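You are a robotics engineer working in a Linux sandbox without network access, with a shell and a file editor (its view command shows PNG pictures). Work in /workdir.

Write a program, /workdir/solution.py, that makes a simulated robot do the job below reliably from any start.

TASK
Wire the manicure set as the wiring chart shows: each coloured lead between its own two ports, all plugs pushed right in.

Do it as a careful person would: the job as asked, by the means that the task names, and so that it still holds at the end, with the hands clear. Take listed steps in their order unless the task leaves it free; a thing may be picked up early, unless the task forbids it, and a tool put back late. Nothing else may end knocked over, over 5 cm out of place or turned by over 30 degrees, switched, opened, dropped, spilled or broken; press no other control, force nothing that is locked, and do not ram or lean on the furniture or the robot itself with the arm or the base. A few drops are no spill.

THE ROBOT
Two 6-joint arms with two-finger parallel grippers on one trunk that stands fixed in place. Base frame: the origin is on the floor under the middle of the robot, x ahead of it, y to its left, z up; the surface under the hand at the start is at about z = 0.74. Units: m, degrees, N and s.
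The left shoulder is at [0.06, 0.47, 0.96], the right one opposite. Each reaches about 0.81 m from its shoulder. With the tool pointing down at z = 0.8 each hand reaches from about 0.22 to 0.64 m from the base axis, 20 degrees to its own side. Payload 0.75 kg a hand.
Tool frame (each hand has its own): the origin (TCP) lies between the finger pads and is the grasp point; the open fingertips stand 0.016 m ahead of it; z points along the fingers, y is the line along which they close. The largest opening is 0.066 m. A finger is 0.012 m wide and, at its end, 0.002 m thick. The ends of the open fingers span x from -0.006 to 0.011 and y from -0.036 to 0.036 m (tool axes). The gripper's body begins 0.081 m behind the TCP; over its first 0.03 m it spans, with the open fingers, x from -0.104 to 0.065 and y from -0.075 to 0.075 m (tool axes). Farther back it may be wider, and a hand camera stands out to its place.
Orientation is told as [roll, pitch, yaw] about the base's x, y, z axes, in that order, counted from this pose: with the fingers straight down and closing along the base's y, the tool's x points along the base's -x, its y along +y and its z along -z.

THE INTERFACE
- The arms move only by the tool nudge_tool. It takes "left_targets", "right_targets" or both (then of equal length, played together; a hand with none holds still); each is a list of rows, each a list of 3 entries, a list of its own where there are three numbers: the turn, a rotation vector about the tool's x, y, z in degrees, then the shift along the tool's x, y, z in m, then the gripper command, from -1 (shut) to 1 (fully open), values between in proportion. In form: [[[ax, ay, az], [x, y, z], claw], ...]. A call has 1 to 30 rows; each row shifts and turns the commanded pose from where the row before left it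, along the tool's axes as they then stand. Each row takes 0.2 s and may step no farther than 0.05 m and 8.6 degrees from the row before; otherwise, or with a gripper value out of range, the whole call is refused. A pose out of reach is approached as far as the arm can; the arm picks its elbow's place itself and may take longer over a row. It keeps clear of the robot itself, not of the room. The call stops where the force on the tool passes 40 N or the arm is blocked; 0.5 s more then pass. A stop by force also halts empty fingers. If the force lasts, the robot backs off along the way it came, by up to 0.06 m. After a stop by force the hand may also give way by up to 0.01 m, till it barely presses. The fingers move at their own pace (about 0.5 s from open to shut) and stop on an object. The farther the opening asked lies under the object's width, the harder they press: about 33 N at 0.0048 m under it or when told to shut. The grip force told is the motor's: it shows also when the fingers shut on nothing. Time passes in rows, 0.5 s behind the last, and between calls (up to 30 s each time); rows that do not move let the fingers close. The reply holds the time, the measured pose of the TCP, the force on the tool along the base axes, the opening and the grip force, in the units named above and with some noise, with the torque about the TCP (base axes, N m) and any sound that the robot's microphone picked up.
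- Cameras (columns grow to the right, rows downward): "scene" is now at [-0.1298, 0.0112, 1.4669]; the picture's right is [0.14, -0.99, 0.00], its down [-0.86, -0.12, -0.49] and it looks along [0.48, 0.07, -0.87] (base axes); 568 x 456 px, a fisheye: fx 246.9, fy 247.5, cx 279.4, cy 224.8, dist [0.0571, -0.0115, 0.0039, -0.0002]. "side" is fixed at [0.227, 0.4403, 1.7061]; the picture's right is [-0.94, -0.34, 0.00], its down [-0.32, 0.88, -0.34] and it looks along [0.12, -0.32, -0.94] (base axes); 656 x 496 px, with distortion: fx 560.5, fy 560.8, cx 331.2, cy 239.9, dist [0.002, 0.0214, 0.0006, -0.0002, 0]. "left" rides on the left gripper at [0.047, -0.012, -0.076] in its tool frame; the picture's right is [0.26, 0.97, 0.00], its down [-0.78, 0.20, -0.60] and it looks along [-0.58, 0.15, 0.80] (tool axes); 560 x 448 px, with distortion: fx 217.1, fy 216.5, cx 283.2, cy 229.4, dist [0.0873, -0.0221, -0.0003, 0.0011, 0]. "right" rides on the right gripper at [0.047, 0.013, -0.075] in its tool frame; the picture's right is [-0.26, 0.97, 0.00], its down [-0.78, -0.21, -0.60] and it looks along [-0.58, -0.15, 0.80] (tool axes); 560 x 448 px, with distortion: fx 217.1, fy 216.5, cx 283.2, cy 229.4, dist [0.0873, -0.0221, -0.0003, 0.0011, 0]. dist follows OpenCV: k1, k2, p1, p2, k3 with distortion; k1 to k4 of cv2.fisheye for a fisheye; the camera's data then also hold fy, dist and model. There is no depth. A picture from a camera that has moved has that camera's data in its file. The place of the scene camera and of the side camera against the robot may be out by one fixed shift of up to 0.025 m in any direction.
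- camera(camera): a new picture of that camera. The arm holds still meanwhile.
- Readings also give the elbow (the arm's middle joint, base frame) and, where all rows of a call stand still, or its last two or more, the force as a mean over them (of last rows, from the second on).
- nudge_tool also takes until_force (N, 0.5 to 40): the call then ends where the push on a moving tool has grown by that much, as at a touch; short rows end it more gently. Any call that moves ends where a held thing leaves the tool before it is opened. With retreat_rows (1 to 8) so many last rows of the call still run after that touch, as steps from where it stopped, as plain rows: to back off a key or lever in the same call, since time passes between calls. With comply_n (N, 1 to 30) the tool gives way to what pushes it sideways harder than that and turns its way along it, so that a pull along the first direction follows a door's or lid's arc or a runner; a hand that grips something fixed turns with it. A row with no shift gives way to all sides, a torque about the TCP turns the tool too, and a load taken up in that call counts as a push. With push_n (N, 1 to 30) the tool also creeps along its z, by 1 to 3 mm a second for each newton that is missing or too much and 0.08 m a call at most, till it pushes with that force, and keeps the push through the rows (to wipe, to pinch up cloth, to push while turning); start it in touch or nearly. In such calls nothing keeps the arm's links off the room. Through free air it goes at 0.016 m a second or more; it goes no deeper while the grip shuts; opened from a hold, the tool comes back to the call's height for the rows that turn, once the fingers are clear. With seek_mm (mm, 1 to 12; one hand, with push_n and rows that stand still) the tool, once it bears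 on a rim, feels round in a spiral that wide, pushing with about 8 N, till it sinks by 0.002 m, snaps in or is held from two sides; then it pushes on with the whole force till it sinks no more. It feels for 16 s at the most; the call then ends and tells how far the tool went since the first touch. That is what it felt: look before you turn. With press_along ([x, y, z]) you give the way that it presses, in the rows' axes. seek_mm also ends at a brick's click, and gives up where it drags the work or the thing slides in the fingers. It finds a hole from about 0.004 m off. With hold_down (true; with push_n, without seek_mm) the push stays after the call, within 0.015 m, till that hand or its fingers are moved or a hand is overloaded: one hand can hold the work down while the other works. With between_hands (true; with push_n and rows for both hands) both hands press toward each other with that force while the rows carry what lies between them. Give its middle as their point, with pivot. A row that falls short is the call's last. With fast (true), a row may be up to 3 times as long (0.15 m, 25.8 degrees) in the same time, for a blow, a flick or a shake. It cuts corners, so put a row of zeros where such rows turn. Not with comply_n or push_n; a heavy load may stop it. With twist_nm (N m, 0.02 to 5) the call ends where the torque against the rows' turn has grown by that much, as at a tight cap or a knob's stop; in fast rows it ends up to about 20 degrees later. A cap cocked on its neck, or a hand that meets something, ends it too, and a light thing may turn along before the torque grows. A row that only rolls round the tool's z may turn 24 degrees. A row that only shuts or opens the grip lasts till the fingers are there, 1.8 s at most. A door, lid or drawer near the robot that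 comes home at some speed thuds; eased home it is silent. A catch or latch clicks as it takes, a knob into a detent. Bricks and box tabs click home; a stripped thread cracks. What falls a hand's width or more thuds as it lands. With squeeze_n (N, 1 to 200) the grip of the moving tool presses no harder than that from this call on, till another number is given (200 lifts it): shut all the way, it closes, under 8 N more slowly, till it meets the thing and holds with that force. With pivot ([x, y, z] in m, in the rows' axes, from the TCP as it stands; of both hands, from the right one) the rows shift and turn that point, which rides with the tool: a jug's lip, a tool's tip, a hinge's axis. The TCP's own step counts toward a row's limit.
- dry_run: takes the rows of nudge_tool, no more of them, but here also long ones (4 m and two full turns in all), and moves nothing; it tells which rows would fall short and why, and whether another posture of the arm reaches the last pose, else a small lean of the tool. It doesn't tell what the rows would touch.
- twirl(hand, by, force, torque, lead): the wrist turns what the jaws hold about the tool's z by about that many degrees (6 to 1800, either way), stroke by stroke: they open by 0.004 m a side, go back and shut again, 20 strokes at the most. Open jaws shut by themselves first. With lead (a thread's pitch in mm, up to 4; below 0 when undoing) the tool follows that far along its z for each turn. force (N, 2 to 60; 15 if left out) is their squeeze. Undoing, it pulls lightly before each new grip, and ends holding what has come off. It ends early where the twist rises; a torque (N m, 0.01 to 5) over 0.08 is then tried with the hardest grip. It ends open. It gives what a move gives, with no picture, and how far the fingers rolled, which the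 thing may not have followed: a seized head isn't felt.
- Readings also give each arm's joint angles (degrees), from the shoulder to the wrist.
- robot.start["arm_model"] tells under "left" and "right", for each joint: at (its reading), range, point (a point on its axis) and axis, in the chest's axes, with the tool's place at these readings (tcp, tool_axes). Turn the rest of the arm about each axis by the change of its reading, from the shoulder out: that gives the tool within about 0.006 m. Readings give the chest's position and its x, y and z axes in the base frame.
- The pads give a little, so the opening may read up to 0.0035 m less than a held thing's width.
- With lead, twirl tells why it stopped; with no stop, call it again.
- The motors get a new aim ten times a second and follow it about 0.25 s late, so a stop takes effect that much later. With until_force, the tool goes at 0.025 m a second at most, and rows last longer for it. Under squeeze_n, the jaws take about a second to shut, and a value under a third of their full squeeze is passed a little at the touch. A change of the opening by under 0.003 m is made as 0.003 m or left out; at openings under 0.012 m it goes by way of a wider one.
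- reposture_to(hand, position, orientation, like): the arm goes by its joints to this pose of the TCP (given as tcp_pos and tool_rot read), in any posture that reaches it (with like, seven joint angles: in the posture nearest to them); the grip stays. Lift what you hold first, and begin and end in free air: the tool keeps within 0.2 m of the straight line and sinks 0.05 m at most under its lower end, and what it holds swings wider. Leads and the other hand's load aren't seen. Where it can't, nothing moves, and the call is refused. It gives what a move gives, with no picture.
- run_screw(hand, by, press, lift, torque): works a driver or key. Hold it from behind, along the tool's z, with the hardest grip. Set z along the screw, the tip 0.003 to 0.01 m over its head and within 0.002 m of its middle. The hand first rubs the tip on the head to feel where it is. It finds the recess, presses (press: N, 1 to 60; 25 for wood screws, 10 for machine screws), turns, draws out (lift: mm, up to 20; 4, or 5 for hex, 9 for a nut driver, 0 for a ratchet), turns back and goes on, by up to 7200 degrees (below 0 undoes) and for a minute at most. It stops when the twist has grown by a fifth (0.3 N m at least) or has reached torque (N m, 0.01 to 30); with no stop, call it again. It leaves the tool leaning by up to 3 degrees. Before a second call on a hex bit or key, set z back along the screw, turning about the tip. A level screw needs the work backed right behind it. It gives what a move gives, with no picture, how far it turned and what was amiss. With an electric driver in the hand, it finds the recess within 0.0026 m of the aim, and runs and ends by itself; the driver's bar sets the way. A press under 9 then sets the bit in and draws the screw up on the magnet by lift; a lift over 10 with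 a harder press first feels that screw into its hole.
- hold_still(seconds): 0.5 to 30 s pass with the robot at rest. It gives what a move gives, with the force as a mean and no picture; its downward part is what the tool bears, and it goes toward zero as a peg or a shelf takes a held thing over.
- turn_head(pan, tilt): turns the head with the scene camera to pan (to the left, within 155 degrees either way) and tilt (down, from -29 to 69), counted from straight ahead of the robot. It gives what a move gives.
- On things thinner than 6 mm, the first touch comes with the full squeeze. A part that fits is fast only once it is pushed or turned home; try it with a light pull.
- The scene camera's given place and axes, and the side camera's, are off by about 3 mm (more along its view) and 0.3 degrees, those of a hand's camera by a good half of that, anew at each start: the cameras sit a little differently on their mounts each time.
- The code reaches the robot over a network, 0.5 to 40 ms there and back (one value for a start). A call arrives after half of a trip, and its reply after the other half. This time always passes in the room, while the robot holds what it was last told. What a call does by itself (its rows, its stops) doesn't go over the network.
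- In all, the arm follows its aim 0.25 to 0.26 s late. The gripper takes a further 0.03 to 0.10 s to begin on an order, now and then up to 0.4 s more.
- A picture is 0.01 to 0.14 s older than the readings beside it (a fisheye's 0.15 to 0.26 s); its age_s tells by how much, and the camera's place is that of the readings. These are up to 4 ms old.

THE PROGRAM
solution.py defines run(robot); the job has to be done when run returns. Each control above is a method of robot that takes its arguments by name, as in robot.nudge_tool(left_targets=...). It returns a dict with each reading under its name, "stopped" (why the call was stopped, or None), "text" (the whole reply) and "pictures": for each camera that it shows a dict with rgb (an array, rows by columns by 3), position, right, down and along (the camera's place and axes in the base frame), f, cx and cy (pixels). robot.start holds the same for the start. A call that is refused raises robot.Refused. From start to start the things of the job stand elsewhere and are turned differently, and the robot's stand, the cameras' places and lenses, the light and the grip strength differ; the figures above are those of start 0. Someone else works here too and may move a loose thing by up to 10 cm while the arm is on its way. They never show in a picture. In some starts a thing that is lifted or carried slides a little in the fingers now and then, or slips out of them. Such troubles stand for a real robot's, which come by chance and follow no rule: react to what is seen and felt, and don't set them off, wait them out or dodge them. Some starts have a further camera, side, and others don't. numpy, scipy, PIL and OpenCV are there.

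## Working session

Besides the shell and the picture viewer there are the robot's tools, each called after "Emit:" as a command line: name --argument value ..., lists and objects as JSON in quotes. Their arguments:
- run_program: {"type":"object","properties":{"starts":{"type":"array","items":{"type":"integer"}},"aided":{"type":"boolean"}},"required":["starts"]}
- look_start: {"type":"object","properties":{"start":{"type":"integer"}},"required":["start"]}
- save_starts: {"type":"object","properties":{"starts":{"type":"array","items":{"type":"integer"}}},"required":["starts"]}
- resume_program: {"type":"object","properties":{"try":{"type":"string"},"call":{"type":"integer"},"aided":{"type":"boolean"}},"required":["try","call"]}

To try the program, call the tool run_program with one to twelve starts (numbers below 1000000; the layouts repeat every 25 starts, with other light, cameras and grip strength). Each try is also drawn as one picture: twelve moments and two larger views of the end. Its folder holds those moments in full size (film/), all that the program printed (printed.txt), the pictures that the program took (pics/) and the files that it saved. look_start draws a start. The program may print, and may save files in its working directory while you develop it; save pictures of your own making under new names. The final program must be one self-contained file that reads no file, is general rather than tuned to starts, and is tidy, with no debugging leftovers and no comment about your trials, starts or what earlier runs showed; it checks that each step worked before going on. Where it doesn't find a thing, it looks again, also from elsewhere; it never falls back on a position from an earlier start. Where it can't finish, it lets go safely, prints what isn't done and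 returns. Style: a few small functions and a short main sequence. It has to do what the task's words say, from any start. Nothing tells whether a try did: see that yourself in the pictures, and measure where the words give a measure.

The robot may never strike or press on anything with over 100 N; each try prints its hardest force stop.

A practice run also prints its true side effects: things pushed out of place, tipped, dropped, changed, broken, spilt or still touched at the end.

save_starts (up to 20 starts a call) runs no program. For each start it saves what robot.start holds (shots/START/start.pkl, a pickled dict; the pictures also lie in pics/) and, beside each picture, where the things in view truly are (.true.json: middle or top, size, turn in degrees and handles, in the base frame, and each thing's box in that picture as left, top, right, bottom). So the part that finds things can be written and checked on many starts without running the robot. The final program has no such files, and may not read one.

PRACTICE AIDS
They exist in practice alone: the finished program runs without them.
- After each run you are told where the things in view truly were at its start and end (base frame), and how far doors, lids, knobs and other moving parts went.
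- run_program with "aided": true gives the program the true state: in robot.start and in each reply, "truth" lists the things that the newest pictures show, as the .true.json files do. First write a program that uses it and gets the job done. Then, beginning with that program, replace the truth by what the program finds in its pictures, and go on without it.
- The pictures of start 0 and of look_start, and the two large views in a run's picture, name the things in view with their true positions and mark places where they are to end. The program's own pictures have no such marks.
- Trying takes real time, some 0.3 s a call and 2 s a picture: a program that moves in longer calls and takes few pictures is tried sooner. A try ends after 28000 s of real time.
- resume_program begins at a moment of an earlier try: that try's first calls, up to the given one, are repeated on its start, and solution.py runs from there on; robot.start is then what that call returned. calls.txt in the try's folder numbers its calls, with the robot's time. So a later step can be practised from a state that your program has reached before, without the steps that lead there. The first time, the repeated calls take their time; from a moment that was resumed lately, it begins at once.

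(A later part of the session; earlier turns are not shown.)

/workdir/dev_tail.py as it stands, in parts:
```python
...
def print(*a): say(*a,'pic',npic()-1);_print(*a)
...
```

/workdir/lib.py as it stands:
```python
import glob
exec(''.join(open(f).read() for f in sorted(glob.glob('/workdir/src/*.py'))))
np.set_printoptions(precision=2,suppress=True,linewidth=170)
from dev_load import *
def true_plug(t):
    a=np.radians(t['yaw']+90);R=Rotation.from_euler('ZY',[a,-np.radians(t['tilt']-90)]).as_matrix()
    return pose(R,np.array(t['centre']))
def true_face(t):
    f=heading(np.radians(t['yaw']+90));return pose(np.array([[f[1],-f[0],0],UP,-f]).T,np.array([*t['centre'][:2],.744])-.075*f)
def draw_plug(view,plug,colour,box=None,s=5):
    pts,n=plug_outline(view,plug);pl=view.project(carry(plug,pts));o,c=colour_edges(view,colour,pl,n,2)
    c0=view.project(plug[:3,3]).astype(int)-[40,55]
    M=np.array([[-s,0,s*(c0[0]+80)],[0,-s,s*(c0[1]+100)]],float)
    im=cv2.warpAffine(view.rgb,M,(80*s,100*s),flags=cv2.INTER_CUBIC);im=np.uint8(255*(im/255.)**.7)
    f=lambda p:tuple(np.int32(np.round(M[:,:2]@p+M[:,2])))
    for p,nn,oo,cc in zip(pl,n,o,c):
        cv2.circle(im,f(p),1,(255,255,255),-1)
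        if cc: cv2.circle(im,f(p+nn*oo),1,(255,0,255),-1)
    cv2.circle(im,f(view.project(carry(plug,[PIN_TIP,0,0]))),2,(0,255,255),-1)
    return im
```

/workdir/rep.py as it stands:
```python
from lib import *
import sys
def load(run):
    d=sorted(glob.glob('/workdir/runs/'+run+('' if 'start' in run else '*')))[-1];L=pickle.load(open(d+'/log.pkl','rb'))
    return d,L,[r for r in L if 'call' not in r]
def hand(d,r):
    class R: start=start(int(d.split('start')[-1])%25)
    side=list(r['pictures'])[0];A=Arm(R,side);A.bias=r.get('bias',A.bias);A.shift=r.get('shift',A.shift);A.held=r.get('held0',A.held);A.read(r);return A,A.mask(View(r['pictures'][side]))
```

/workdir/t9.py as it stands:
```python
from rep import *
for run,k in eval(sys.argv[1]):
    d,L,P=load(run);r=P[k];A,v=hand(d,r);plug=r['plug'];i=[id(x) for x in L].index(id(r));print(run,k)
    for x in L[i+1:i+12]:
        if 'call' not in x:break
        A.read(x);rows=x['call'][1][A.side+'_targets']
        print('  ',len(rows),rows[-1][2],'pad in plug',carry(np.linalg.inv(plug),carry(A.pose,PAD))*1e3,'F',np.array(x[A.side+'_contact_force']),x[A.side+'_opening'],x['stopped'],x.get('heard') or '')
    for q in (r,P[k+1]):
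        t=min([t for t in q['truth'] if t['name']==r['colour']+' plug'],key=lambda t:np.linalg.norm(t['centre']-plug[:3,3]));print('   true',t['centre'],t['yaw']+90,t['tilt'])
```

View /workdir/v/g1.png

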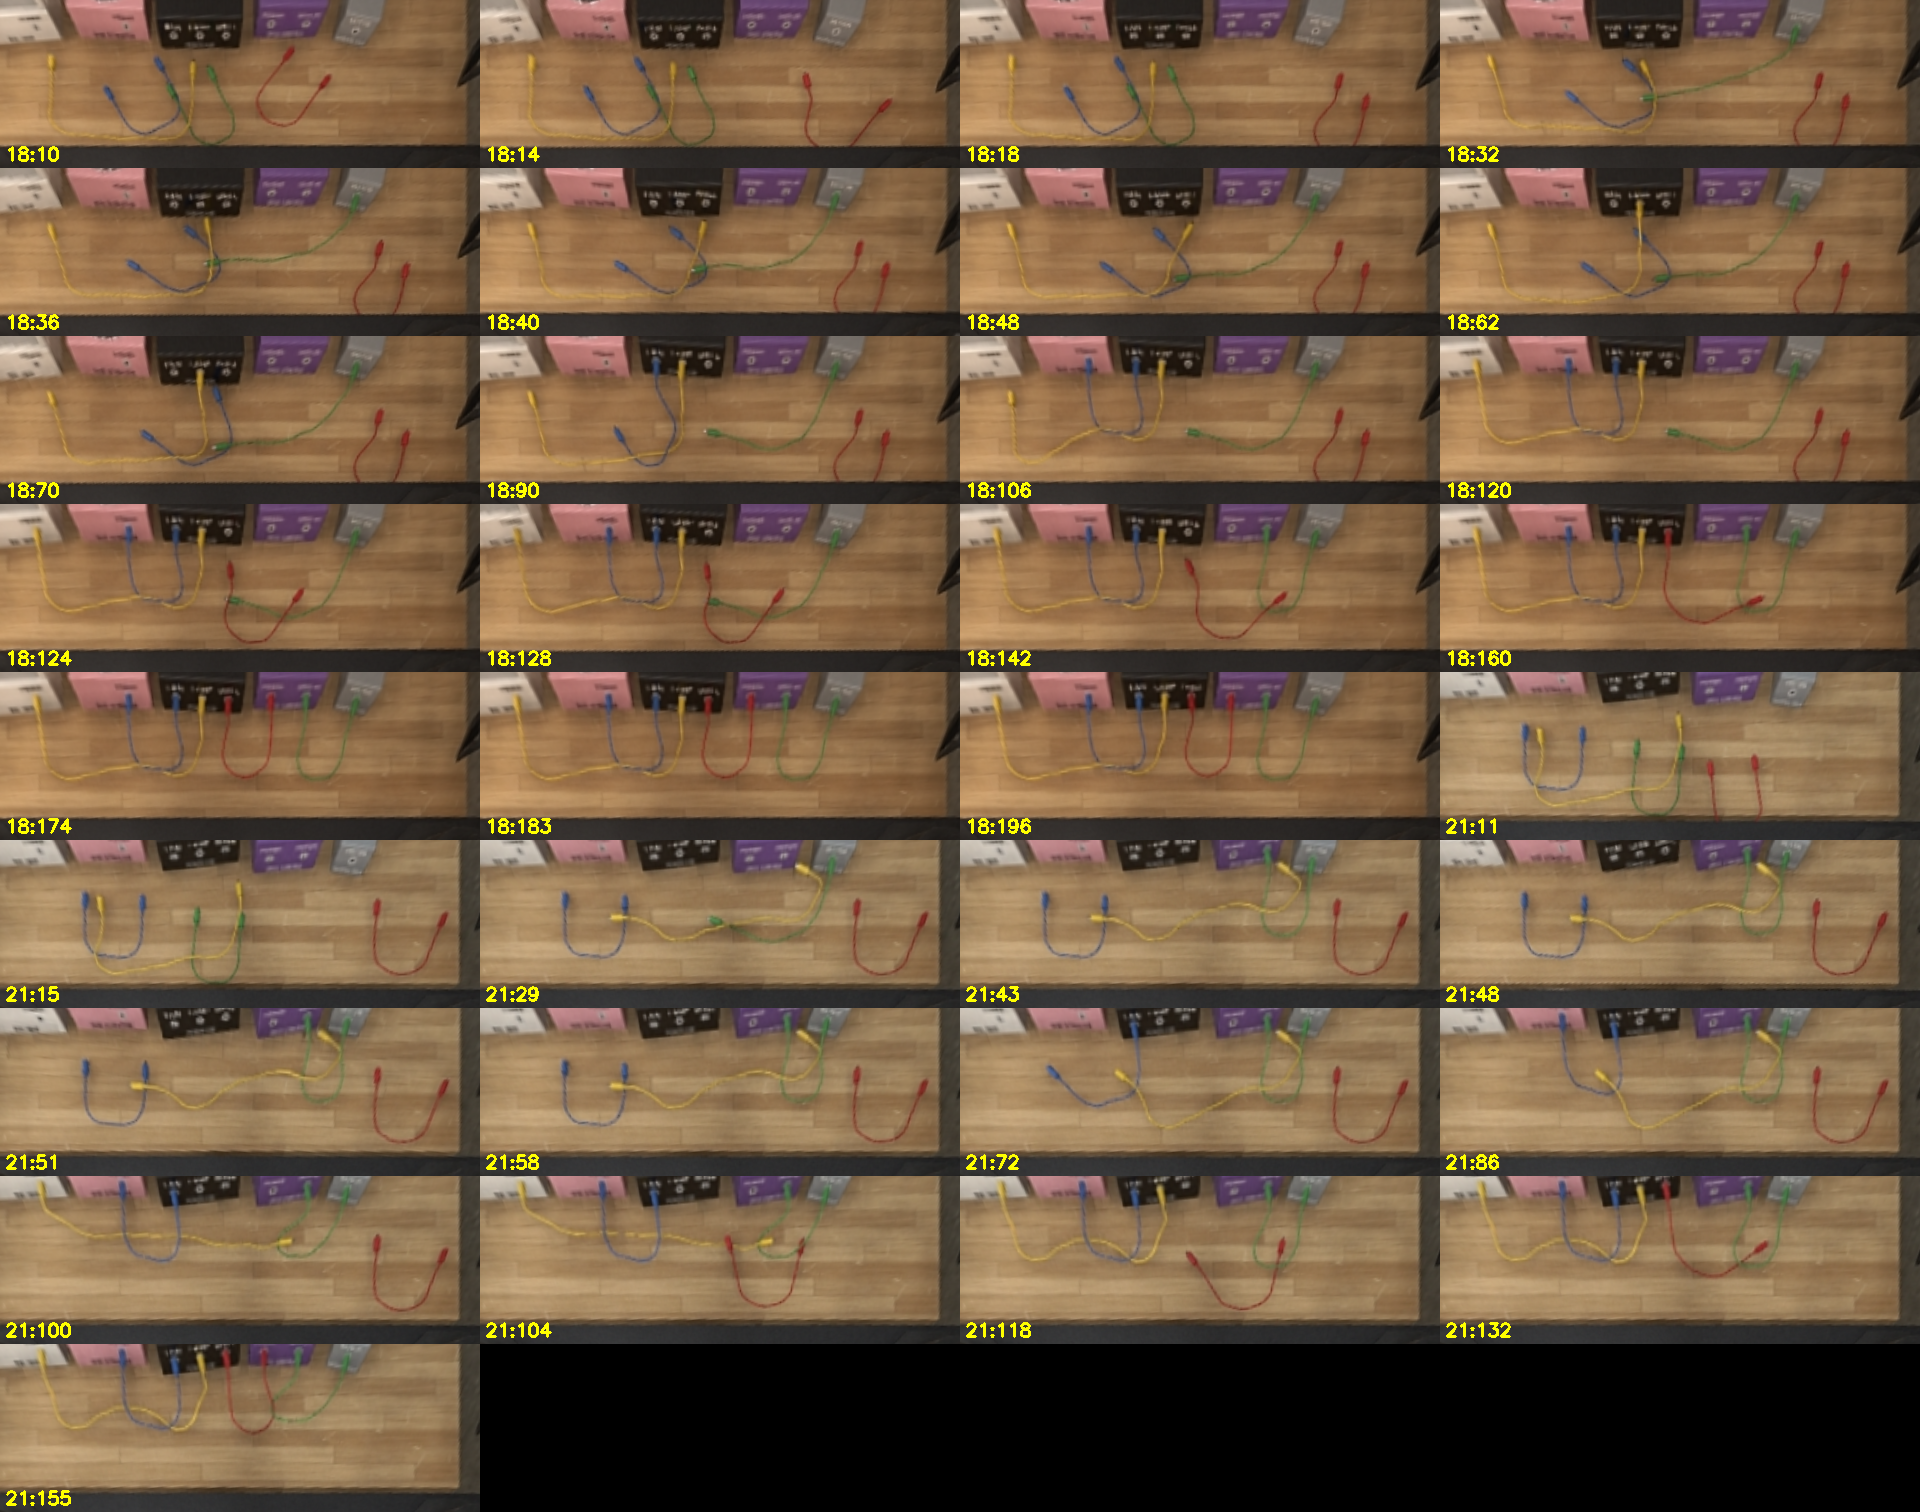

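```bash
cd /workdir && sed -n '/^PORT M HANDP call 24/,/^PORT M HANDP call [4-9]/p' runs/024_start18/dev.txt | cut -c1-170; sed -n '/^PORT 0 yellow call 281/,/^PORT M/p' runs/024_start17/dev.txt | cut -c1-170; python3 t9.py "[('024_start17',89),('024_start18',12)]" | cut -c1-150; python3 - <<'E'
from rep import *
d,L,P=load('024_start18')
for i in range(33,42):
    x=L[i]
    if 'call' in x: print(i,x['call'][0],x['right_tcp_pos'],x['right_opening'],x['right_contact_force'],x['stopped'],x.get('heard'))
E
```

```text
PORT M HANDP call 24 pic 10
 sight 11 [399.6 -288.1 744.4] yaw -37 pitch -1 moved [3.6 -0.1 -2.6] s0.80
 sight 12 [398.3 -289.8 745.1] yaw -36 pitch 0 moved [-1.3 -1.6 0.7] s0.78
   ! 33 ['stopped in row 2 (right hand): the force on the tool passed its limit ']
   ! 35 ['stopped in row 1 (right hand): the force on the tool passed its limit ']
 took 13 right tilt 18 0.0126 [1.4 -1.3 -4.3] [2.3 -0.4] s0.56 off [-2.7 -4.2 7.3]
   ! 42 ['right hand out of reach, approached as far as the arm can: row 10 (row']
Trouble: the lead could not be lifted over pic 13
   ! 43 ['right hand out of reach, approached as far as the arm can: row 1 (row ']
   ! 46 ['stopped in row 2 (right hand): the force on the tool passed its limit ']
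 laid right [391.4 -286.0 763.6]
PORT M HANDP call 49 pic 14
PORT 0 yellow call 281 pic 87
 inspect 87 l NAIL  m0.94 a24 depth None s0.00
 sight 88 [495.1 475.6 746.8] yaw 4 pitch -0 moved [5.1 3.6 -0.2] s0.79
 sight 89 [495.0 476.1 747.3] yaw 4 pitch -1 moved [-0.1 0.5 0.5] s0.78
   ! 290 ['stopped in row 3 (left hand): the force on the tool passed its limit a']
Trouble: the fingers did not close on the yellow plug pic 89
PORT 0 yellow call 298 pic 91
 inspect 91 l NAIL  m0.95 a24 depth None s0.00
 sight 92 [495.7 475.7 746.6] yaw 4 pitch -0 moved [7.7 1.7 -0.4] s0.78
 sight 93 [494.9 476.0 747.5] yaw 4 pitch -0 moved [-0.7 0.2 0.8] s0.79
   ! 307 ['stopped in row 2 (left hand): the force on the tool passed its limit a']
 took 94 left tilt 12 0.0126 [-4.7 1.2 -5.2] [2.5 0.3] s0.55 off [4.1 -1.5 5.2]
  look 95 [-7.6 -0.7 58.4] true [-8.0 -0.6 59.3] 91 s0.58 m0.94 a9 g [3.7 1.1 16.6] 15 k0.990 F12 r-0 e116 w28
  look 96 [0.0 0.8 36.0] true [-0.2 0.8 36.2] 92 s0.55 m0.93 a9 g [3.6 1.0 16.4] 14 k0.990 F13 r-0 e112 w28
  look 97 [0.2 -0.1 22.4] true [0.6 -0.2 23.2] 92 s0.55 m0.93 a8 g [3.8 1.4 16.4] 15 k0.990 F13 r-0 e108 w30
  look 98 [0.5 -0.6 11.9] true [0.4 0.3 13.2] 93 s0.56 m0.93 a10 g [3.9 1.1 16.4] 15 k0.990 F13 r-0 e106 w30
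  look 99 [0.7 0.3 7.1] true [0.9 1.3 9.2] 93 s0.54 m0.92 a11 g [3.9 1.1 16.3] 14 k0.990 F14 r-0 e105 w31
  look 100 [-0.8 0.5 3.1] true [-0.8 0.8 4.2] 92 s0.54 m0.91 a12 g [4.0 1.0 16.0] 15 k0.990 F14 r-0 e103 w33
  lined True
  look 101 [-0.2 -0.6 -4.8] true [0.1 0.0 -3.8] 90 s0.50 m0.84 a13 g [4.5 1.0 16.2] 16 k0.990 F23 r-0 e101 w33
  push (0, 2, 4, 6) (False, np.True_)
  look 102 [0.1 0.6 -4.7] true [0.2 1.7 -4.2] 87 s0.52 m0.86 a14 g [4.0 1.2 16.7] 19 k0.983 F29 r-0 e96 w35
  push (9, 12, 15, 18, 21) (False, np.True_)
   ! 339 ['stopped in row 1 (left hand): the force on the tool passed its limit a']
  look 103 [0.4 0.9 -4.3] true [0.3 -0.3 -5.2] 87 s0.53 m0.83 a14 g [4.2 1.0 16.1] 18 k0.991 F29 r-0 e95 w37
  push (18, 21, 24) (False, np.True_)
   ! 343 ['stopped in row 1 (left hand): the force on the tool passed its limit a']
   ! 344 ['stopped in row 1 (left hand): the force on the tool passed its limit a']
  look 104 [0.5 0.4 -5.1] true [0.3 -0.4 -6.3] 89 s0.55 m0.85 a14 g [4.4 1.1 15.6] 17 k1.002 F7 r-0 e94 w37
  push (18, 21, 24) (False, np.True_)
  home False [0.4 -0.0 -5.6] k1.007
  look 105 [-0.0 -0.9 21.6] true [-0.3 -0.6 21.8] 91 s0.56 m0.96 a9 g [4.3 1.3 16.4] 17 k1.007 F13 r-0 e104 w29
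  look 106 [0.5 0.0 12.5] true [0.2 0.8 12.8] 92 s0.53 m0.94 a11 g [3.9 1.3 16.4] 17 k1.007 F13 r-0 e102 w30
  look 107 [-0.3 0.6 6.5] true [-0.5 1.4 6.7] 91 s0.56 m0.93 a12 g [4.3 1.3 16.3] 18 k1.007 F15 r-0 e100 w32
  look 108 [0.1 -0.2 2.2] true [-0.2 -0.2 1.8] 92 s0.55 m0.87 a13 g [4.7 1.3 15.9] 18 k1.007 F12 r-0 e100 w31
  lined True
  look 109 [0.0 -0.2 -4.4] true [0.1 -0.2 -4.2] 92 s0.54 m0.83 a14 g [4.5 1.1 16.5] 17 k1.007 F24 r-0 e98 w32
  push (0, 2, 4, 6) (False, np.True_)
   ! 363 ['heard: snap']
   ! 364 ['stopped in row 1 (left hand): the force on the tool passed its limit a']
  look 110 [-0.2 -0.2 -10.4] true [-0.6 0.4 -10.3] 91 s0.52 m0.89 a13 g [4.6 1.3 16.5] 17 k1.005 F7 r-0 e96 w32
  push (9, 12, 15, 18, 21) (True, np.True_)
  home True [-0.2 -0.2 -10.4] k1.005
 inspect 111 l NAIL  m0.93 a20 depth 9.6 s0.78
PORT M DRILL call 370 pic 112
024_start17 89
   4 0.0 pad in plug [-7.69 -1.72 19.78] F [-26.8  -0.4  17.3] 0.033 None 
   3 0.0 pad in plug [ 7.48 -2.13 18.52] F [ 3.3 -0.1 -0.2] 0.033 stopped in row 3 (left hand): the force on the tool passed its limit at 40 N (the re
   3 0.0 pad in plug [ 6.97 -1.79 18.81] F [ 5.8  0.6 -3.3] 0.033 None 
   1 0.0 pad in plug [ 7.08 -1.66 18.01] F [-7.4  0.5 23.8] 0.033 None 
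   3 -1.0 pad in plug [ 6.87 -2.04 18.5 ] F [10.2  0.7 -1.8] 0.0 None 
   3 -0.34 pad in plug [ 6.57 -1.48 18.49] F [ 6.7  1.  -3.1] 0.022 None 
   3 -0.34 pad in plug [-16.14   2.58  83.39] F [12.5  0.7 -6.5] 0.022 None 
   7 1.0 pad in plug [-220.92   37.81  174.24] F [ 9.4 -1.5 -1.9] 0.066 None 
33 nudge_tool [0.3652, -0.2729, 0.7582] 0.0335 [-2.0, 0.2, 2.0] None None
34 nudge_tool [0.3654, -0.2728, 0.7581] 0.0338 [-1.5, 0.5, 5.6] stopped in row 1 (right hand): the force on the tool passed its limit at 40 N (the readings are from after the stop); the commanded pose is now the measured one None
35 nudge_tool [0.3644, -0.2741, 0.7583] 0.0126 [-0.5, -0.1, 0.5] None None
36 nudge_tool [0.3498, -0.2621, 0.8166] 0.0126 [-0.1, -1.4, -8.5] None None
38 nudge_tool [0.3447, -0.2719, 1.1443] 0.0126 [1.0, 2.6, -6.7] None None
39 nudge_tool [0.3479, -0.5329, 1.1354] 0.0126 [-6.5, 3.4, -7.2] None None
40 nudge_tool [0.3457, -0.5311, 1.0893] 0.0126 [6.5, -3.6, 5.4] None None
41 nudge_tool [0.2268, -0.4964, 0.964] 0.0126 [8.2, -2.0, 4.7] None NoneTraceback (most recent call last):
  File "/workdir/t9.py", line 6, in <module>
    A.read(x);rows=x['call'][1][A.side+'_targets']
                   ~~~~~~~~~~~~^^^^^^^^^^^^^^^^^^^
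KeyError: 'left_targets'
```

```bash
cd /workdir; wc -l src/*.py; cat src/a_head.py src/i_main.py
```

```text
  106 src/a_head.py
  157 src/b_face.py
  132 src/c_plug.py
  152 src/d_arm.py
   85 src/e_scene.py
  120 src/f_plan.py
   42 src/f_trim.py
  150 src/g_take.py
  159 src/h_plug_in.py
  147 src/i_main.py
 1250 total
"""Wires the manicure set: finds each lead's plugs, carries them to their ports and pushes them home."""
from collections import Counter
from contextlib import suppress
from functools import lru_cache
from itertools import product

import cv2
import numpy as np
from scipy.optimize import least_squares
from scipy.spatial.transform import Rotation

TABLE = 0.74
UP = np.array([0.0, 0.0, 1.0])
TOOL_DOWN = np.diag([-1.0, 1.0, -1.0])


class Trouble(Exception):
    """A step did not work."""


# ---------------------------------------------------------------- geometry

def unit(v):
    return v / np.linalg.norm(v, axis=-1, keepdims=True)


def turn(vector):
    return Rotation.from_rotvec(vector).as_matrix()


def turn_of(matrix):
    return Rotation.from_matrix(matrix).as_rotvec()


def heading(yaw):
    return np.array([np.cos(yaw), np.sin(yaw), 0.0])


def yaw_of(v):
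    return np.arctan2(v[1], v[0])


def pose(axes, origin):
    matrix = np.eye(4)
    matrix[:3, :3], matrix[:3, 3] = axes, origin
    return matrix


def carry(matrix, points):
    return np.asarray(points) @ matrix[:3, :3].T + matrix[:3, 3]


def moved(matrix, step):
    """The pose shifted by step[:3] and turned by step[3:], both in its own axes."""
    return matrix @ pose(turn(step[3:]), step[:3])


def shifted(matrix, offset):
    return pose(matrix[:3, :3], matrix[:3, 3] + offset)


def distance(one, other):
    return np.linalg.norm(one[:3, 3] - other[:3, 3])


def step_between(start, end):
    relative = np.linalg.inv(start) @ end
    return np.r_[relative[:3, 3], turn_of(relative[:3, :3])]


class View:
    """One picture with its lens, its camera's pose, and the colour casts that this camera has shown so far."""

    def __init__(self, picture, casts=None):
        self.rgb, self.casts = picture["rgb"], [] if casts is None else casts
        self.grey = self.rgb[..., 1].astype(np.float32)
        axes = np.array([picture["right"], picture["down"], picture["along"]]).T
        self.pose = pose(Rotation.from_matrix(axes).as_matrix(), picture["position"])
        self.focal = np.array([picture["f"], picture.get("fy", picture["f"])])
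        self.centre = np.array([picture["cx"], picture["cy"]])
        self.dist = np.array(picture.get("dist", np.zeros(5)), float)
        self.fisheye = picture.get("model") == "fisheye"
        self.free = np.ones(self.grey.shape, np.uint8)

    def pixels(self, points):
        """Pixels of points given in the camera's own axes."""
        depth = np.maximum(points[..., 2], 1e-4)
        x, y, d = points[..., 0] / depth, points[..., 1] / depth, self.dist
        if self.fisheye:
            radius = np.hypot(x, y) + 1e-12
            a = np.arctan(radius)
            k = a * (1 + d[0] * a ** 2 + d[1] * a ** 4 + d[2] * a ** 6 + d[3] * a ** 8) / radius
            return np.stack([x * k, y * k], -1) * self.focal + self.centre
        r2 = np.minimum(x * x + y * y, 3.5)
        k = 1 + d[0] * r2 + d[1] * r2 ** 2 + d[4] * r2 ** 3
        bent = [x * k + 2 * d[2] * x * y + d[3] * (r2 + 2 * x * x), y * k + d[2] * (r2 + 2 * y * y) + 2 * d[3] * x * y]
        return np.stack(bent, -1) * self.focal + self.centre

    def project(self, points):
        return self.pixels(carry(np.linalg.inv(self.pose), points))

    def sample(self, image, points):
        """The image's values at a grid of points given in the base frame."""
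        at = self.project(points).astype(np.float32)
        return cv2.remap(image, at[..., 0], at[..., 1], cv2.INTER_LINEAR)



# ---------------------------------------------------------------- the job

# The lead between the hub and the control has to cross the dock's. It is set aside till the others are wired,
# since a loop that lies over a loose plug is tugged out when that plug is taken.
FIRST, LAST = [7, 6, 3, 2, 1, 0], [4, 5]
# Where that lead is laid: before which port, and how far to the right of it its right end.
ASIDE, BACK = (PORTS[7], 0.21), (PORTS[5], 0.02)
ATTEMPTS, ROUNDS = 3, 5


def make_way(arms, arm):
    for other in arms:
        if other is not arm:
            park(other)


def fetch(arms, view, faces, port, colour, plug, onward):
    """Gets a lying plug into a hand that suits the onward ways, if need be by way of a better spot. Gives that (arm, tilt)."""
    for _ in range(5):
        taker, bringer = route(arms, faces, onward, plug)
        arm, tilt = taker
        make_way(arms, arm)
        arm.claw = OPEN
        arm.go(hover(arm, faces, plug, tilt, 0.09), pace=0.04)
        guess, plug = plug, sight_plug(arm.look(), faces, colour, plug, 0.08)
        if distance(guess, plug) > 0.035 or guess[:3, 0] @ plug[:3, 0] < 0.9:
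            continue
        take(arm, faces, colour, plug, tilt)
        if taker == bringer:
            return bringer
        plug = free_spot(view, faces, port, (taker, bringer), 0, 0.12)
        lay_down(arm, hand_for(plug, roll_at_table(arm, faces, plug, tilt)[1], arm.held))
    raise Trouble(f"the {colour} plug could not be fetched")


def wire_port(arms, view, faces, port, colour, plug, wanted):
    """Sees to it that one port has its plug, at the wanted depth or as deep as it will go. Gives the depth."""
    to_port = ways_to_port(arms, faces, port)
    arm, tilt = easiest(to_port, "port") if plug is None else route(arms, faces, to_port, plug)[1]
    depth = inspect(arm, faces, port, colour, tilt)
    if depth is None:
        if plug is None:
            raise Trouble(f"there is no loose {colour} plug in sight")
        arm, tilt = fetch(arms, view, faces, port, colour, plug, to_port)
        Insertion(arm, faces, port, colour).run()
        let_go(arm)
        depth = inspect(arm, faces, port, colour, tilt)
    if depth is not None and depth < wanted:
        push_further(arm, faces, port, colour, tilt, depth)
        let_go(arm)
        depth = inspect(arm, faces, port, colour, tilt)
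    if depth is None or depth < SEATED:
        raise Trouble(f"the {colour} plug is not right in")
    return depth


class Job:
    """What is known of the bench, and which ports are still to be wired. Its steps are run by retry."""

    def __init__(self, robot):
        self.robot, self.arms, self.faces, self.wiring = robot, [Arm(robot, "left"), Arm(robot, "right")], {}, None
        self.todo, self.wanted = FIRST + LAST, [DEEP] * len(PORTS)

    def retry(self, step, *arguments):
        """Runs a step till it works, and clears the table after each attempt. Tells whether it did work."""
        for attempt in range(ATTEMPTS):
            try:
                step(attempt, *arguments)
                return True
            except (Trouble, self.robot.Refused) as trouble:
                print("Trouble:", trouble)
            finally:
                for arm in self.arms:
                    stand_down(arm)
        return False

    def read_bench(self, attempt):
        """Finds the units and reads the lead's colour for each port off the chart."""
        make_way(self.arms, None)
        view = overview(self.robot, self.faces, attempt)
        self.wiring = len(self.faces) == len(UNITS) and read_chart(view, self.faces)
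        if not self.wiring:
            raise Trouble("the units or the chart cannot be made out")

    def calibrate(self, attempt, arm, name):
        if not calibrate(arm, self.faces, "POWER HUB" if attempt == 1 else name):
            overview(self.robot, self.faces, attempt + 1)
            raise Trouble(f"the {arm.side} hand's camera cannot make out the units")

    def find_plugs(self, attempt, port, colour, count):
        """An overview and the loose plugs of a colour. The hands look too if one is missing, and at the last attempt."""
        view = overview(self.robot, self.faces, attempt)
        plugs = loose_plugs([view], self.faces, colour, count)
        if len(plugs) < count or attempt == ATTEMPTS - 1:
            plugs = max(loose_plugs(scan_table(self.arms, self.faces, port), self.faces, colour, count), plugs, key=len)
        return view, plugs

    def move_lead(self, attempt, colour, port, aside):
        """Lifts a loose lead over the others with the right hand, and lays it down before a port."""
        view, plugs = self.find_plugs(attempt, PORTS[7], colour, 2)
        if not plugs:
            raise Trouble(f"there is no loose {colour} plug in sight")
        right, faces, others = self.arms[1:], self.faces, set(LEADS) - {colour}
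        plug = min(plugs, key=lambda plug: min(ways_to_plug(right, faces, plug).values()) + 40 * clutter(view, plug, others))
        arm, tilt = fetch(self.arms, view, faces, port, colour, plug, ways_to_port(right, faces, port))
        spot = free_spot(view, faces, port, [(arm, tilt)], aside - 0.115, 0.03)
        hoist(arm, spot_before(faces, port, aside, 0.04))
        lay_down(arm, hand_for(spot, roll_at_table(arm, faces, spot, tilt)[1], arm.held))

    def wire(self, attempt, index):
        """Wires one port and strikes it off. Of a lead's two loose plugs, the left one goes to the left port."""
        colour = self.wiring[index]
        ends = sorted(other for other in self.todo if self.wiring[other] == colour)
        view, plugs = self.find_plugs(attempt, PORTS[index], colour, len(ends))
        depth = wire_port(self.arms, view, self.faces, PORTS[index], colour, dict(zip(ends, plugs * 2)).get(index), self.wanted[index])
        self.wanted[index] = min(depth - 0.0008, PIN_LENGTH - 0.0007)
        self.todo.remove(index)

    def check(self, attempt):
        """Looks at every port, since one lead may have tugged at another, and lists those whose plug is not seen right in."""
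        overview(self.robot, self.faces, attempt)
        self.todo = FIRST + LAST
        for index, port in enumerate(PORTS):
            with suppress(Trouble):
                arm, tilt = easiest(ways_to_port(self.arms, self.faces, port), "port")
                make_way(self.arms, arm)
                if (inspect(arm, self.faces, port, self.wiring[index], tilt) or 0) >= self.wanted[index]:
                    self.todo.remove(index)


def run(robot):
    job = Job(robot)
    left, right = job.arms
    if job.retry(job.read_bench) and job.retry(job.calibrate, left, "DUST EXTRACTOR") and job.retry(job.calibrate, right, "DRILL CONTROL"):
        job.retry(job.move_lead, job.wiring[LAST[0]], *ASIDE)
        for index in FIRST:
            job.retry(job.wire, index)
        job.retry(job.move_lead, job.wiring[LAST[0]], *BACK)
        for _ in range(ROUNDS):
            for index in list(job.todo):
                job.retry(job.wire, index)
            job.retry(job.check)
            if not job.todo:
                break
    print("Not wired: " + ", ".join(" ".join(PORTS[index][:2]) for index in job.todo) if job.todo else "All plugs are in.")
```

```bash
cd /workdir; cat src/g_take.py src/f_plan.py
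```

```text
# ---------------------------------------------------------------- taking a plug and laying it down

CARRY_HEIGHT, HOIST_HEIGHT = 0.055, 0.4


def park(arm):
    rest = pose(TOOL_DOWN, [0.28, 0.5 * arm.sign, 0.93])
    if distance(arm.pose, rest) > 0.03:
        arm.claw = OPEN
        arm.go(shifted(arm.pose, max(0.86 - arm.pose[2, 3], 0) * UP), rest, pace=0.04)
    arm.right_wrist()


def expected_grip(arm, tilt):
    """The planned grip, as far to one side as the camera last saw a plug between the fingers."""
    return shifted(planned_grip(tilt), [0, arm.held[1, 3], 0])


def hover(arm, faces, plug, tilt, height):
    """The hand's pose at a height over a lying plug."""
    cost, roll = roll_at_table(arm, faces, plug, tilt)
    if cost > 40:
        raise Trouble("the plug is out of reach")
    return shifted(hand_for(plug, roll, expected_grip(arm, tilt)), height * drawn_back(arm, plug))


def scan_table(arms, faces, port):
    """Pictures of the table on both sides of a port, from the hands."""
    views = []
    for aside in (-0.24, -0.08, 0.08, 0.24):
        spot = spot_before(faces, port, aside, 0.16)
        arm = arms[0] if spot[1, 3] > 0 else arms[1]
        hand = shifted(hand_for(spot, 0, planned_grip(0)), 0.16 * UP)
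        if strain(arm, hand, faces, 0.8) < 4:
            arm.go(hand, pace=0.04)
            views.append(arm.look())
            park(arm)
    return views


def sight_plug(view, faces, colour, guess, reach):
    """The lying plug nearest to a guess, as a hand's camera sees it."""
    found = [plug for score, plug in lying_plugs(view, colour, guess[:3, 3], (reach, reach)) if score > 0.45]
    for rough in sorted(found, key=lambda plug: distance(plug, guess)):
        rough[2, 3] = TABLE + PLUG_RADIUS
        plug, share = fit_plug(view, colour, rough, [0.01, 0.01, 0.002, 0.01, 0.04, 0.15])
        if share > 0.3 and in_front(plug, faces):
            return plug
    raise Trouble(f"there is no {colour} plug under the hand")


def see_grip(arm, view, colour):
    """Measures where the held plug sits in the tool's axes."""
    def behind_finger(points):
        return (points[:, 0] > -0.006) & (points[:, 1] * arm.sign < -0.003)

    starts = [moved(arm.pose @ arm.held, [slide, 0, 0, 0, 0, 0]) for slide in (0, -0.006, 0.006)]
    fits = [fit_plug(view, colour, start, [0.004, 0.002, 0.003, 0.01, 0.12, 0.02], behind_finger) for start in starts]
    plug, share = max(fits[1:] + [(fits[0][0], fits[0][1] + 0.03)], key=lambda fit: fit[1])
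    if share < 0.25 or not arm.holds_plug():
        raise Trouble(f"the {colour} plug is not in the fingers")
    arm.held = np.linalg.inv(arm.pose) @ plug


def close_on(arm, colour, tilt):
    arm.grip(SHUT)
    arm.held = expected_grip(arm, tilt)
    if not arm.holds_plug():
        raise Trouble(f"the fingers did not close on the {colour} plug")


def snagged(arm, view, others):
    """Whether another lead lies on the held plug."""
    x, y = np.mgrid[-0.018:0.012:0.0005, -0.003:0.0031:0.001]
    top = carry(arm.pose @ arm.held, np.dstack([x, y * (x > -BODY_END), 0 * x]))
    return any((view.sample(tint(view, colour), top) > 0.6).mean() > 0.04 for colour in others)


def crowded(view, plug, colour):
    """Whether a lead lies on a plug or where the fingers would close round it."""
    x, y = np.mgrid[-0.026:0.016:0.001, -0.026:0.0261:0.001]
    shares = [view.sample(tint(view, lead) * view.free, carry(plug, np.dstack([x, y, 0 * x]))) * (lead != colour or np.abs(y) > 0.012)
              for lead in LEADS]
    return (np.max(shares, axis=0) > 0.6).mean() > 0.01


def reach_round(arm, grasp, slant, parting):
    """Brings the fingers down round a plug. To part the leads near it, they come down shut and open just above it."""
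    if parting:
        arm.grip(SHUT)
        for height in (0.032, 0.018):
            arm.creep(shifted(grasp, height * UP))
        arm.grip(NARROW)
    else:
        arm.creep(shifted(grasp, 0.016 * slant))
    arm.creep(grasp)
    if arm.pose[2, 3] > grasp[2, 3] + 0.005:
        arm.grip(AJAR)
        arm.go(grasp)


def take(arm, faces, colour, plug, tilt):
    """Picks up the plug that the hand is over."""
    arm.claw, start = AJAR, hover(arm, faces, plug, tilt, 0)
    arm.go(shifted(start, 0.065 * drawn_back(arm, plug)))
    arm.creep(shifted(start, 0.043 * drawn_back(arm, plug)))
    table = arm.look()
    plug = sight_plug(table, faces, colour, plug, 0.02)
    reach_round(arm, shifted(hover(arm, faces, plug, tilt, 0), -0.003 * UP), drawn_back(arm, plug), crowded(table, plug, colour))
    arm.origin = arm.pose
    close_on(arm, colour, tilt)
    arm.go(shifted(arm.pose, CARRY_HEIGHT * UP - 0.02 * plug[:3, 0]))
    view, others = arm.look(), set(LEADS) - {colour}
    if snagged(arm, view, others):
        steps = [0.035 * heading(yaw_of(plug[:3, 0]) + angle) for angle in np.radians([90, 135, 180, -135, -90])]
        arm.origin = shifted(arm.origin, min(steps, key=lambda step: clutter(table, shifted(plug, step), others)))
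        raise Trouble(f"another lead came up with the {colour} plug")
    see_grip(arm, view, colour)


def let_go(arm):
    arm.grip(NARROW)
    arm.go(shifted(arm.pose, 0.03 * UP - 0.04 * arm.pose[:3, 2] + 0.01 * arm.pose[:3, 0]))


def lay_down(arm, hand):
    arm.go(shifted(hand, CARRY_HEIGHT * UP), shifted(hand, 0.015 * UP))
    arm.go(shifted(hand, -0.002 * UP), pace=0.006)
    let_go(arm)


def hoist(arm, landing):
    """Lifts the held plug's whole lead clear of the table, and lets its free end down at the landing, pointing ahead."""
    back = -0.13 * landing[:3, 0]
    for place, height in ((arm.pose[:3, 3], HOIST_HEIGHT), (landing[:3, 3], HOIST_HEIGHT), (landing[:3, 3], 0.35), (landing[:3, 3] + back, 0.22)):
        hand = pose(tool_axes(yaw_of(place - arm.points[1]), 0.85, 0), [*place[:2], TABLE + height])
        if not (arm.go(hand, pace=0.02) and arm.holds_plug()):
            raise Trouble("the lead could not be lifted over")


def stand_down(arm):
    """Puts back what the hand holds, and clears the table."""
    if arm.holds_plug() and arm.origin is not None and distance(arm.pose, arm.origin) > 0.01:
        arm.go(shifted(arm.pose, -0.03 * (arm.pose @ arm.held)[:3, 0] * [1, 1, 0]))
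        lay_down(arm, arm.origin)
    elif arm.claw == SHUT:
        let_go(arm)
    park(arm)


# ---------------------------------------------------------------- choosing an arm and a way to hold it

PAD = np.array([0.0025, 0.0, 0.0112])
HOLD_AT, PIN_LENGTH = -0.004, PIN_TIP - BODY_END
TILTS = np.radians([12, 18, 24, 30])
RELAY_STRAIN = 4
# Corners of the fingers, the gripper's body, its camera and its bracket, in the tool's axes.
HAND = np.array([(x, side * y, z) for side in (1, -1) for x, y, z in [
    (-0.026, 0.045, -0.044), (0.03, 0.045, -0.044), (-0.03, 0.075, -0.081), (0.03, 0.075, -0.081),
    (0.07, 0.03, -0.06), (-0.065, 0.03, -0.09), (-0.104, 0.03, -0.09), (-0.104, 0.03, -0.125)]])


def planned_grip(tilt):
    """Where a well-held plug sits, in the tool's axes."""
    axes = tool_axes(0, tilt, 0).T
    return pose(axes, PAD - HOLD_AT * axes[:, 0])


def hand_for(plug, roll, grip):
    return moved(plug, np.r_[0, 0, 0, roll, 0, 0]) @ np.linalg.inv(grip)


def socket(face, place, gap):
    """The pose of a plug whose pin is still gap away from a port."""
    tip = carry(face, [place, PORT_HEIGHT, 0]) + gap * unit(face[:3, 2] * [1, 1, 0])
    return pose(np.c_[-face[:3, 2], -face[:3, 0], face[:3, 1]], tip + PIN_TIP * face[:3, 2])


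def spot_before(faces, port, aside, gap):
    """The pose of a plug that lies on the table before a port, so far to its right."""
    name, _, place = port
    spot = socket(faces[name], place + aside, gap)
    return shifted(spot, (TABLE + PLUG_RADIUS - spot[2, 3]) * UP)


def pin_offset(face, place, plug):
    """Where the pin's tip is from the port: to the right, up and out."""
    return carry(np.linalg.inv(face) @ plug, [PIN_TIP, 0, 0]) - [place, PORT_HEIGHT, 0]


def clearance(hand, faces):
    points = carry(hand, HAND)
    room = points[:, 2].min() - TABLE - 0.015
    for name, face in faces.items():
        width, height, _ = UNITS[name]
        across, up, out = carry(np.linalg.inv(face), points).T
        room = min(room, np.max([np.abs(across) - width / 2, up + FOOT - height, out], axis=0).min())
    return room


def strain(arm, hand, faces, bend):
    """How awkward a pose is: the elbow straighter than bend, the wrist nearly straight, the hand near something."""
    joints = arm.posture(hand)
    if joints is None or joints[2] < 0.7:
        return np.inf
    shortfall = np.array([bend - joints[2], 0.45 - joints[4], 0.006 - clearance(hand, faces)])
    return (np.maximum(shortfall / [0.3, 0.12, 0.005], 0) ** 2).sum()


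def roll_at_port(arm, faces, port, grip):
    """The least strain of plugging in with this grip, and the roll that gives it."""
    name, _, place = port
    return min((sum(strain(arm, hand_for(socket(faces[name], place, gap), roll, grip), faces, bend)
                    for gap, bend in ((0.05, 1.0), (-PIN_LENGTH, 1.5))) + (roll / 0.7) ** 2, roll)
               for roll in -arm.sign * np.radians(np.arange(-10, 41, 10)))


def drawn_back(arm, plug):
    """The way up from a lying plug, slanted so that the joints keep their direction as the hand comes down."""
    return UP - 0.25 * unit((plug[:3, 3] - arm.points[1]) * [1, 1, 0]) - 0.15 * plug[:3, 0]


def roll_at_table(arm, faces, plug, tilt):
    """The least strain of taking a lying plug with this tilt, and the roll that gives it."""
    hands = {roll: hand_for(plug, roll, planned_grip(tilt)) for roll in np.radians([0, -7, 7, -14, 14, -21, 21])}
    return min((max(strain(arm, shifted(hand, height * drawn_back(arm, plug)), faces, 0.9) for height in (0, 0.06))
                + (roll / 0.12) ** 2, roll) for roll, hand in hands.items())


def easiest(ways, what):
    """The (arm, tilt) of the least strain."""
    way = min(ways, key=ways.get)
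    if ways[way] > 40:
        raise Trouble(f"the {what} is out of reach")
    return way


def ways_to_port(arms, faces, port):
    """The strain of plugging in, for each (arm, tilt)."""
    return {(arm, tilt): roll_at_port(arm, faces, port, planned_grip(tilt))[0] + ((tilt - 0.33) / 0.2) ** 2 + 4 * arm.misses[port]
            for arm, tilt in product(arms, TILTS)}


def ways_to_plug(arms, faces, plug):
    """The strain of taking a lying plug, for each (arm, tilt)."""
    return {(arm, tilt): roll_at_table(arm, faces, plug, tilt)[0] + ((tilt - 0.25) / 0.5) ** 2
            for arm, tilt in product(arms, [*np.radians([-12, 0]), *TILTS])}


def route(arms, faces, to_port, plug):
    """The (arm, tilt) that takes a plug and the one that plugs it in. Where they differ, it is laid down between."""
    to_plug = ways_to_plug(arms, faces, plug)
    direct = {way: to_port[way] + to_plug[way] for way in to_port}
    taker, plugger = easiest(to_plug, "plug"), easiest(to_port, "port")
    if min(direct.values()) < to_plug[taker] + to_port[plugger] + RELAY_STRAIN:
        return (min(direct, key=direct.get),) * 2
    return taker, plugger


def free_spot(view, faces, port, ways, aside, leeway):
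    """A place on the table about so far to the right of a port, clear of leads, that all these ways reach."""
    def trouble(choice):
        spot = spot_before(faces, port, aside + choice[0] * leeway, choice[1])
        reach = sum(roll_at_table(arm, faces, spot, tilt)[0] for arm, tilt in ways)
        return reach + 40 * clutter(view, spot, LEADS) + choice[0] ** 2 + (choice[1] / 0.12) ** 2

    share, gap = min(product(np.linspace(-1.25, 1.25, 11), (0.05, 0.08, 0.11, 0.14)), key=trouble)
    return spot_before(faces, port, aside + share * leeway, gap)
```

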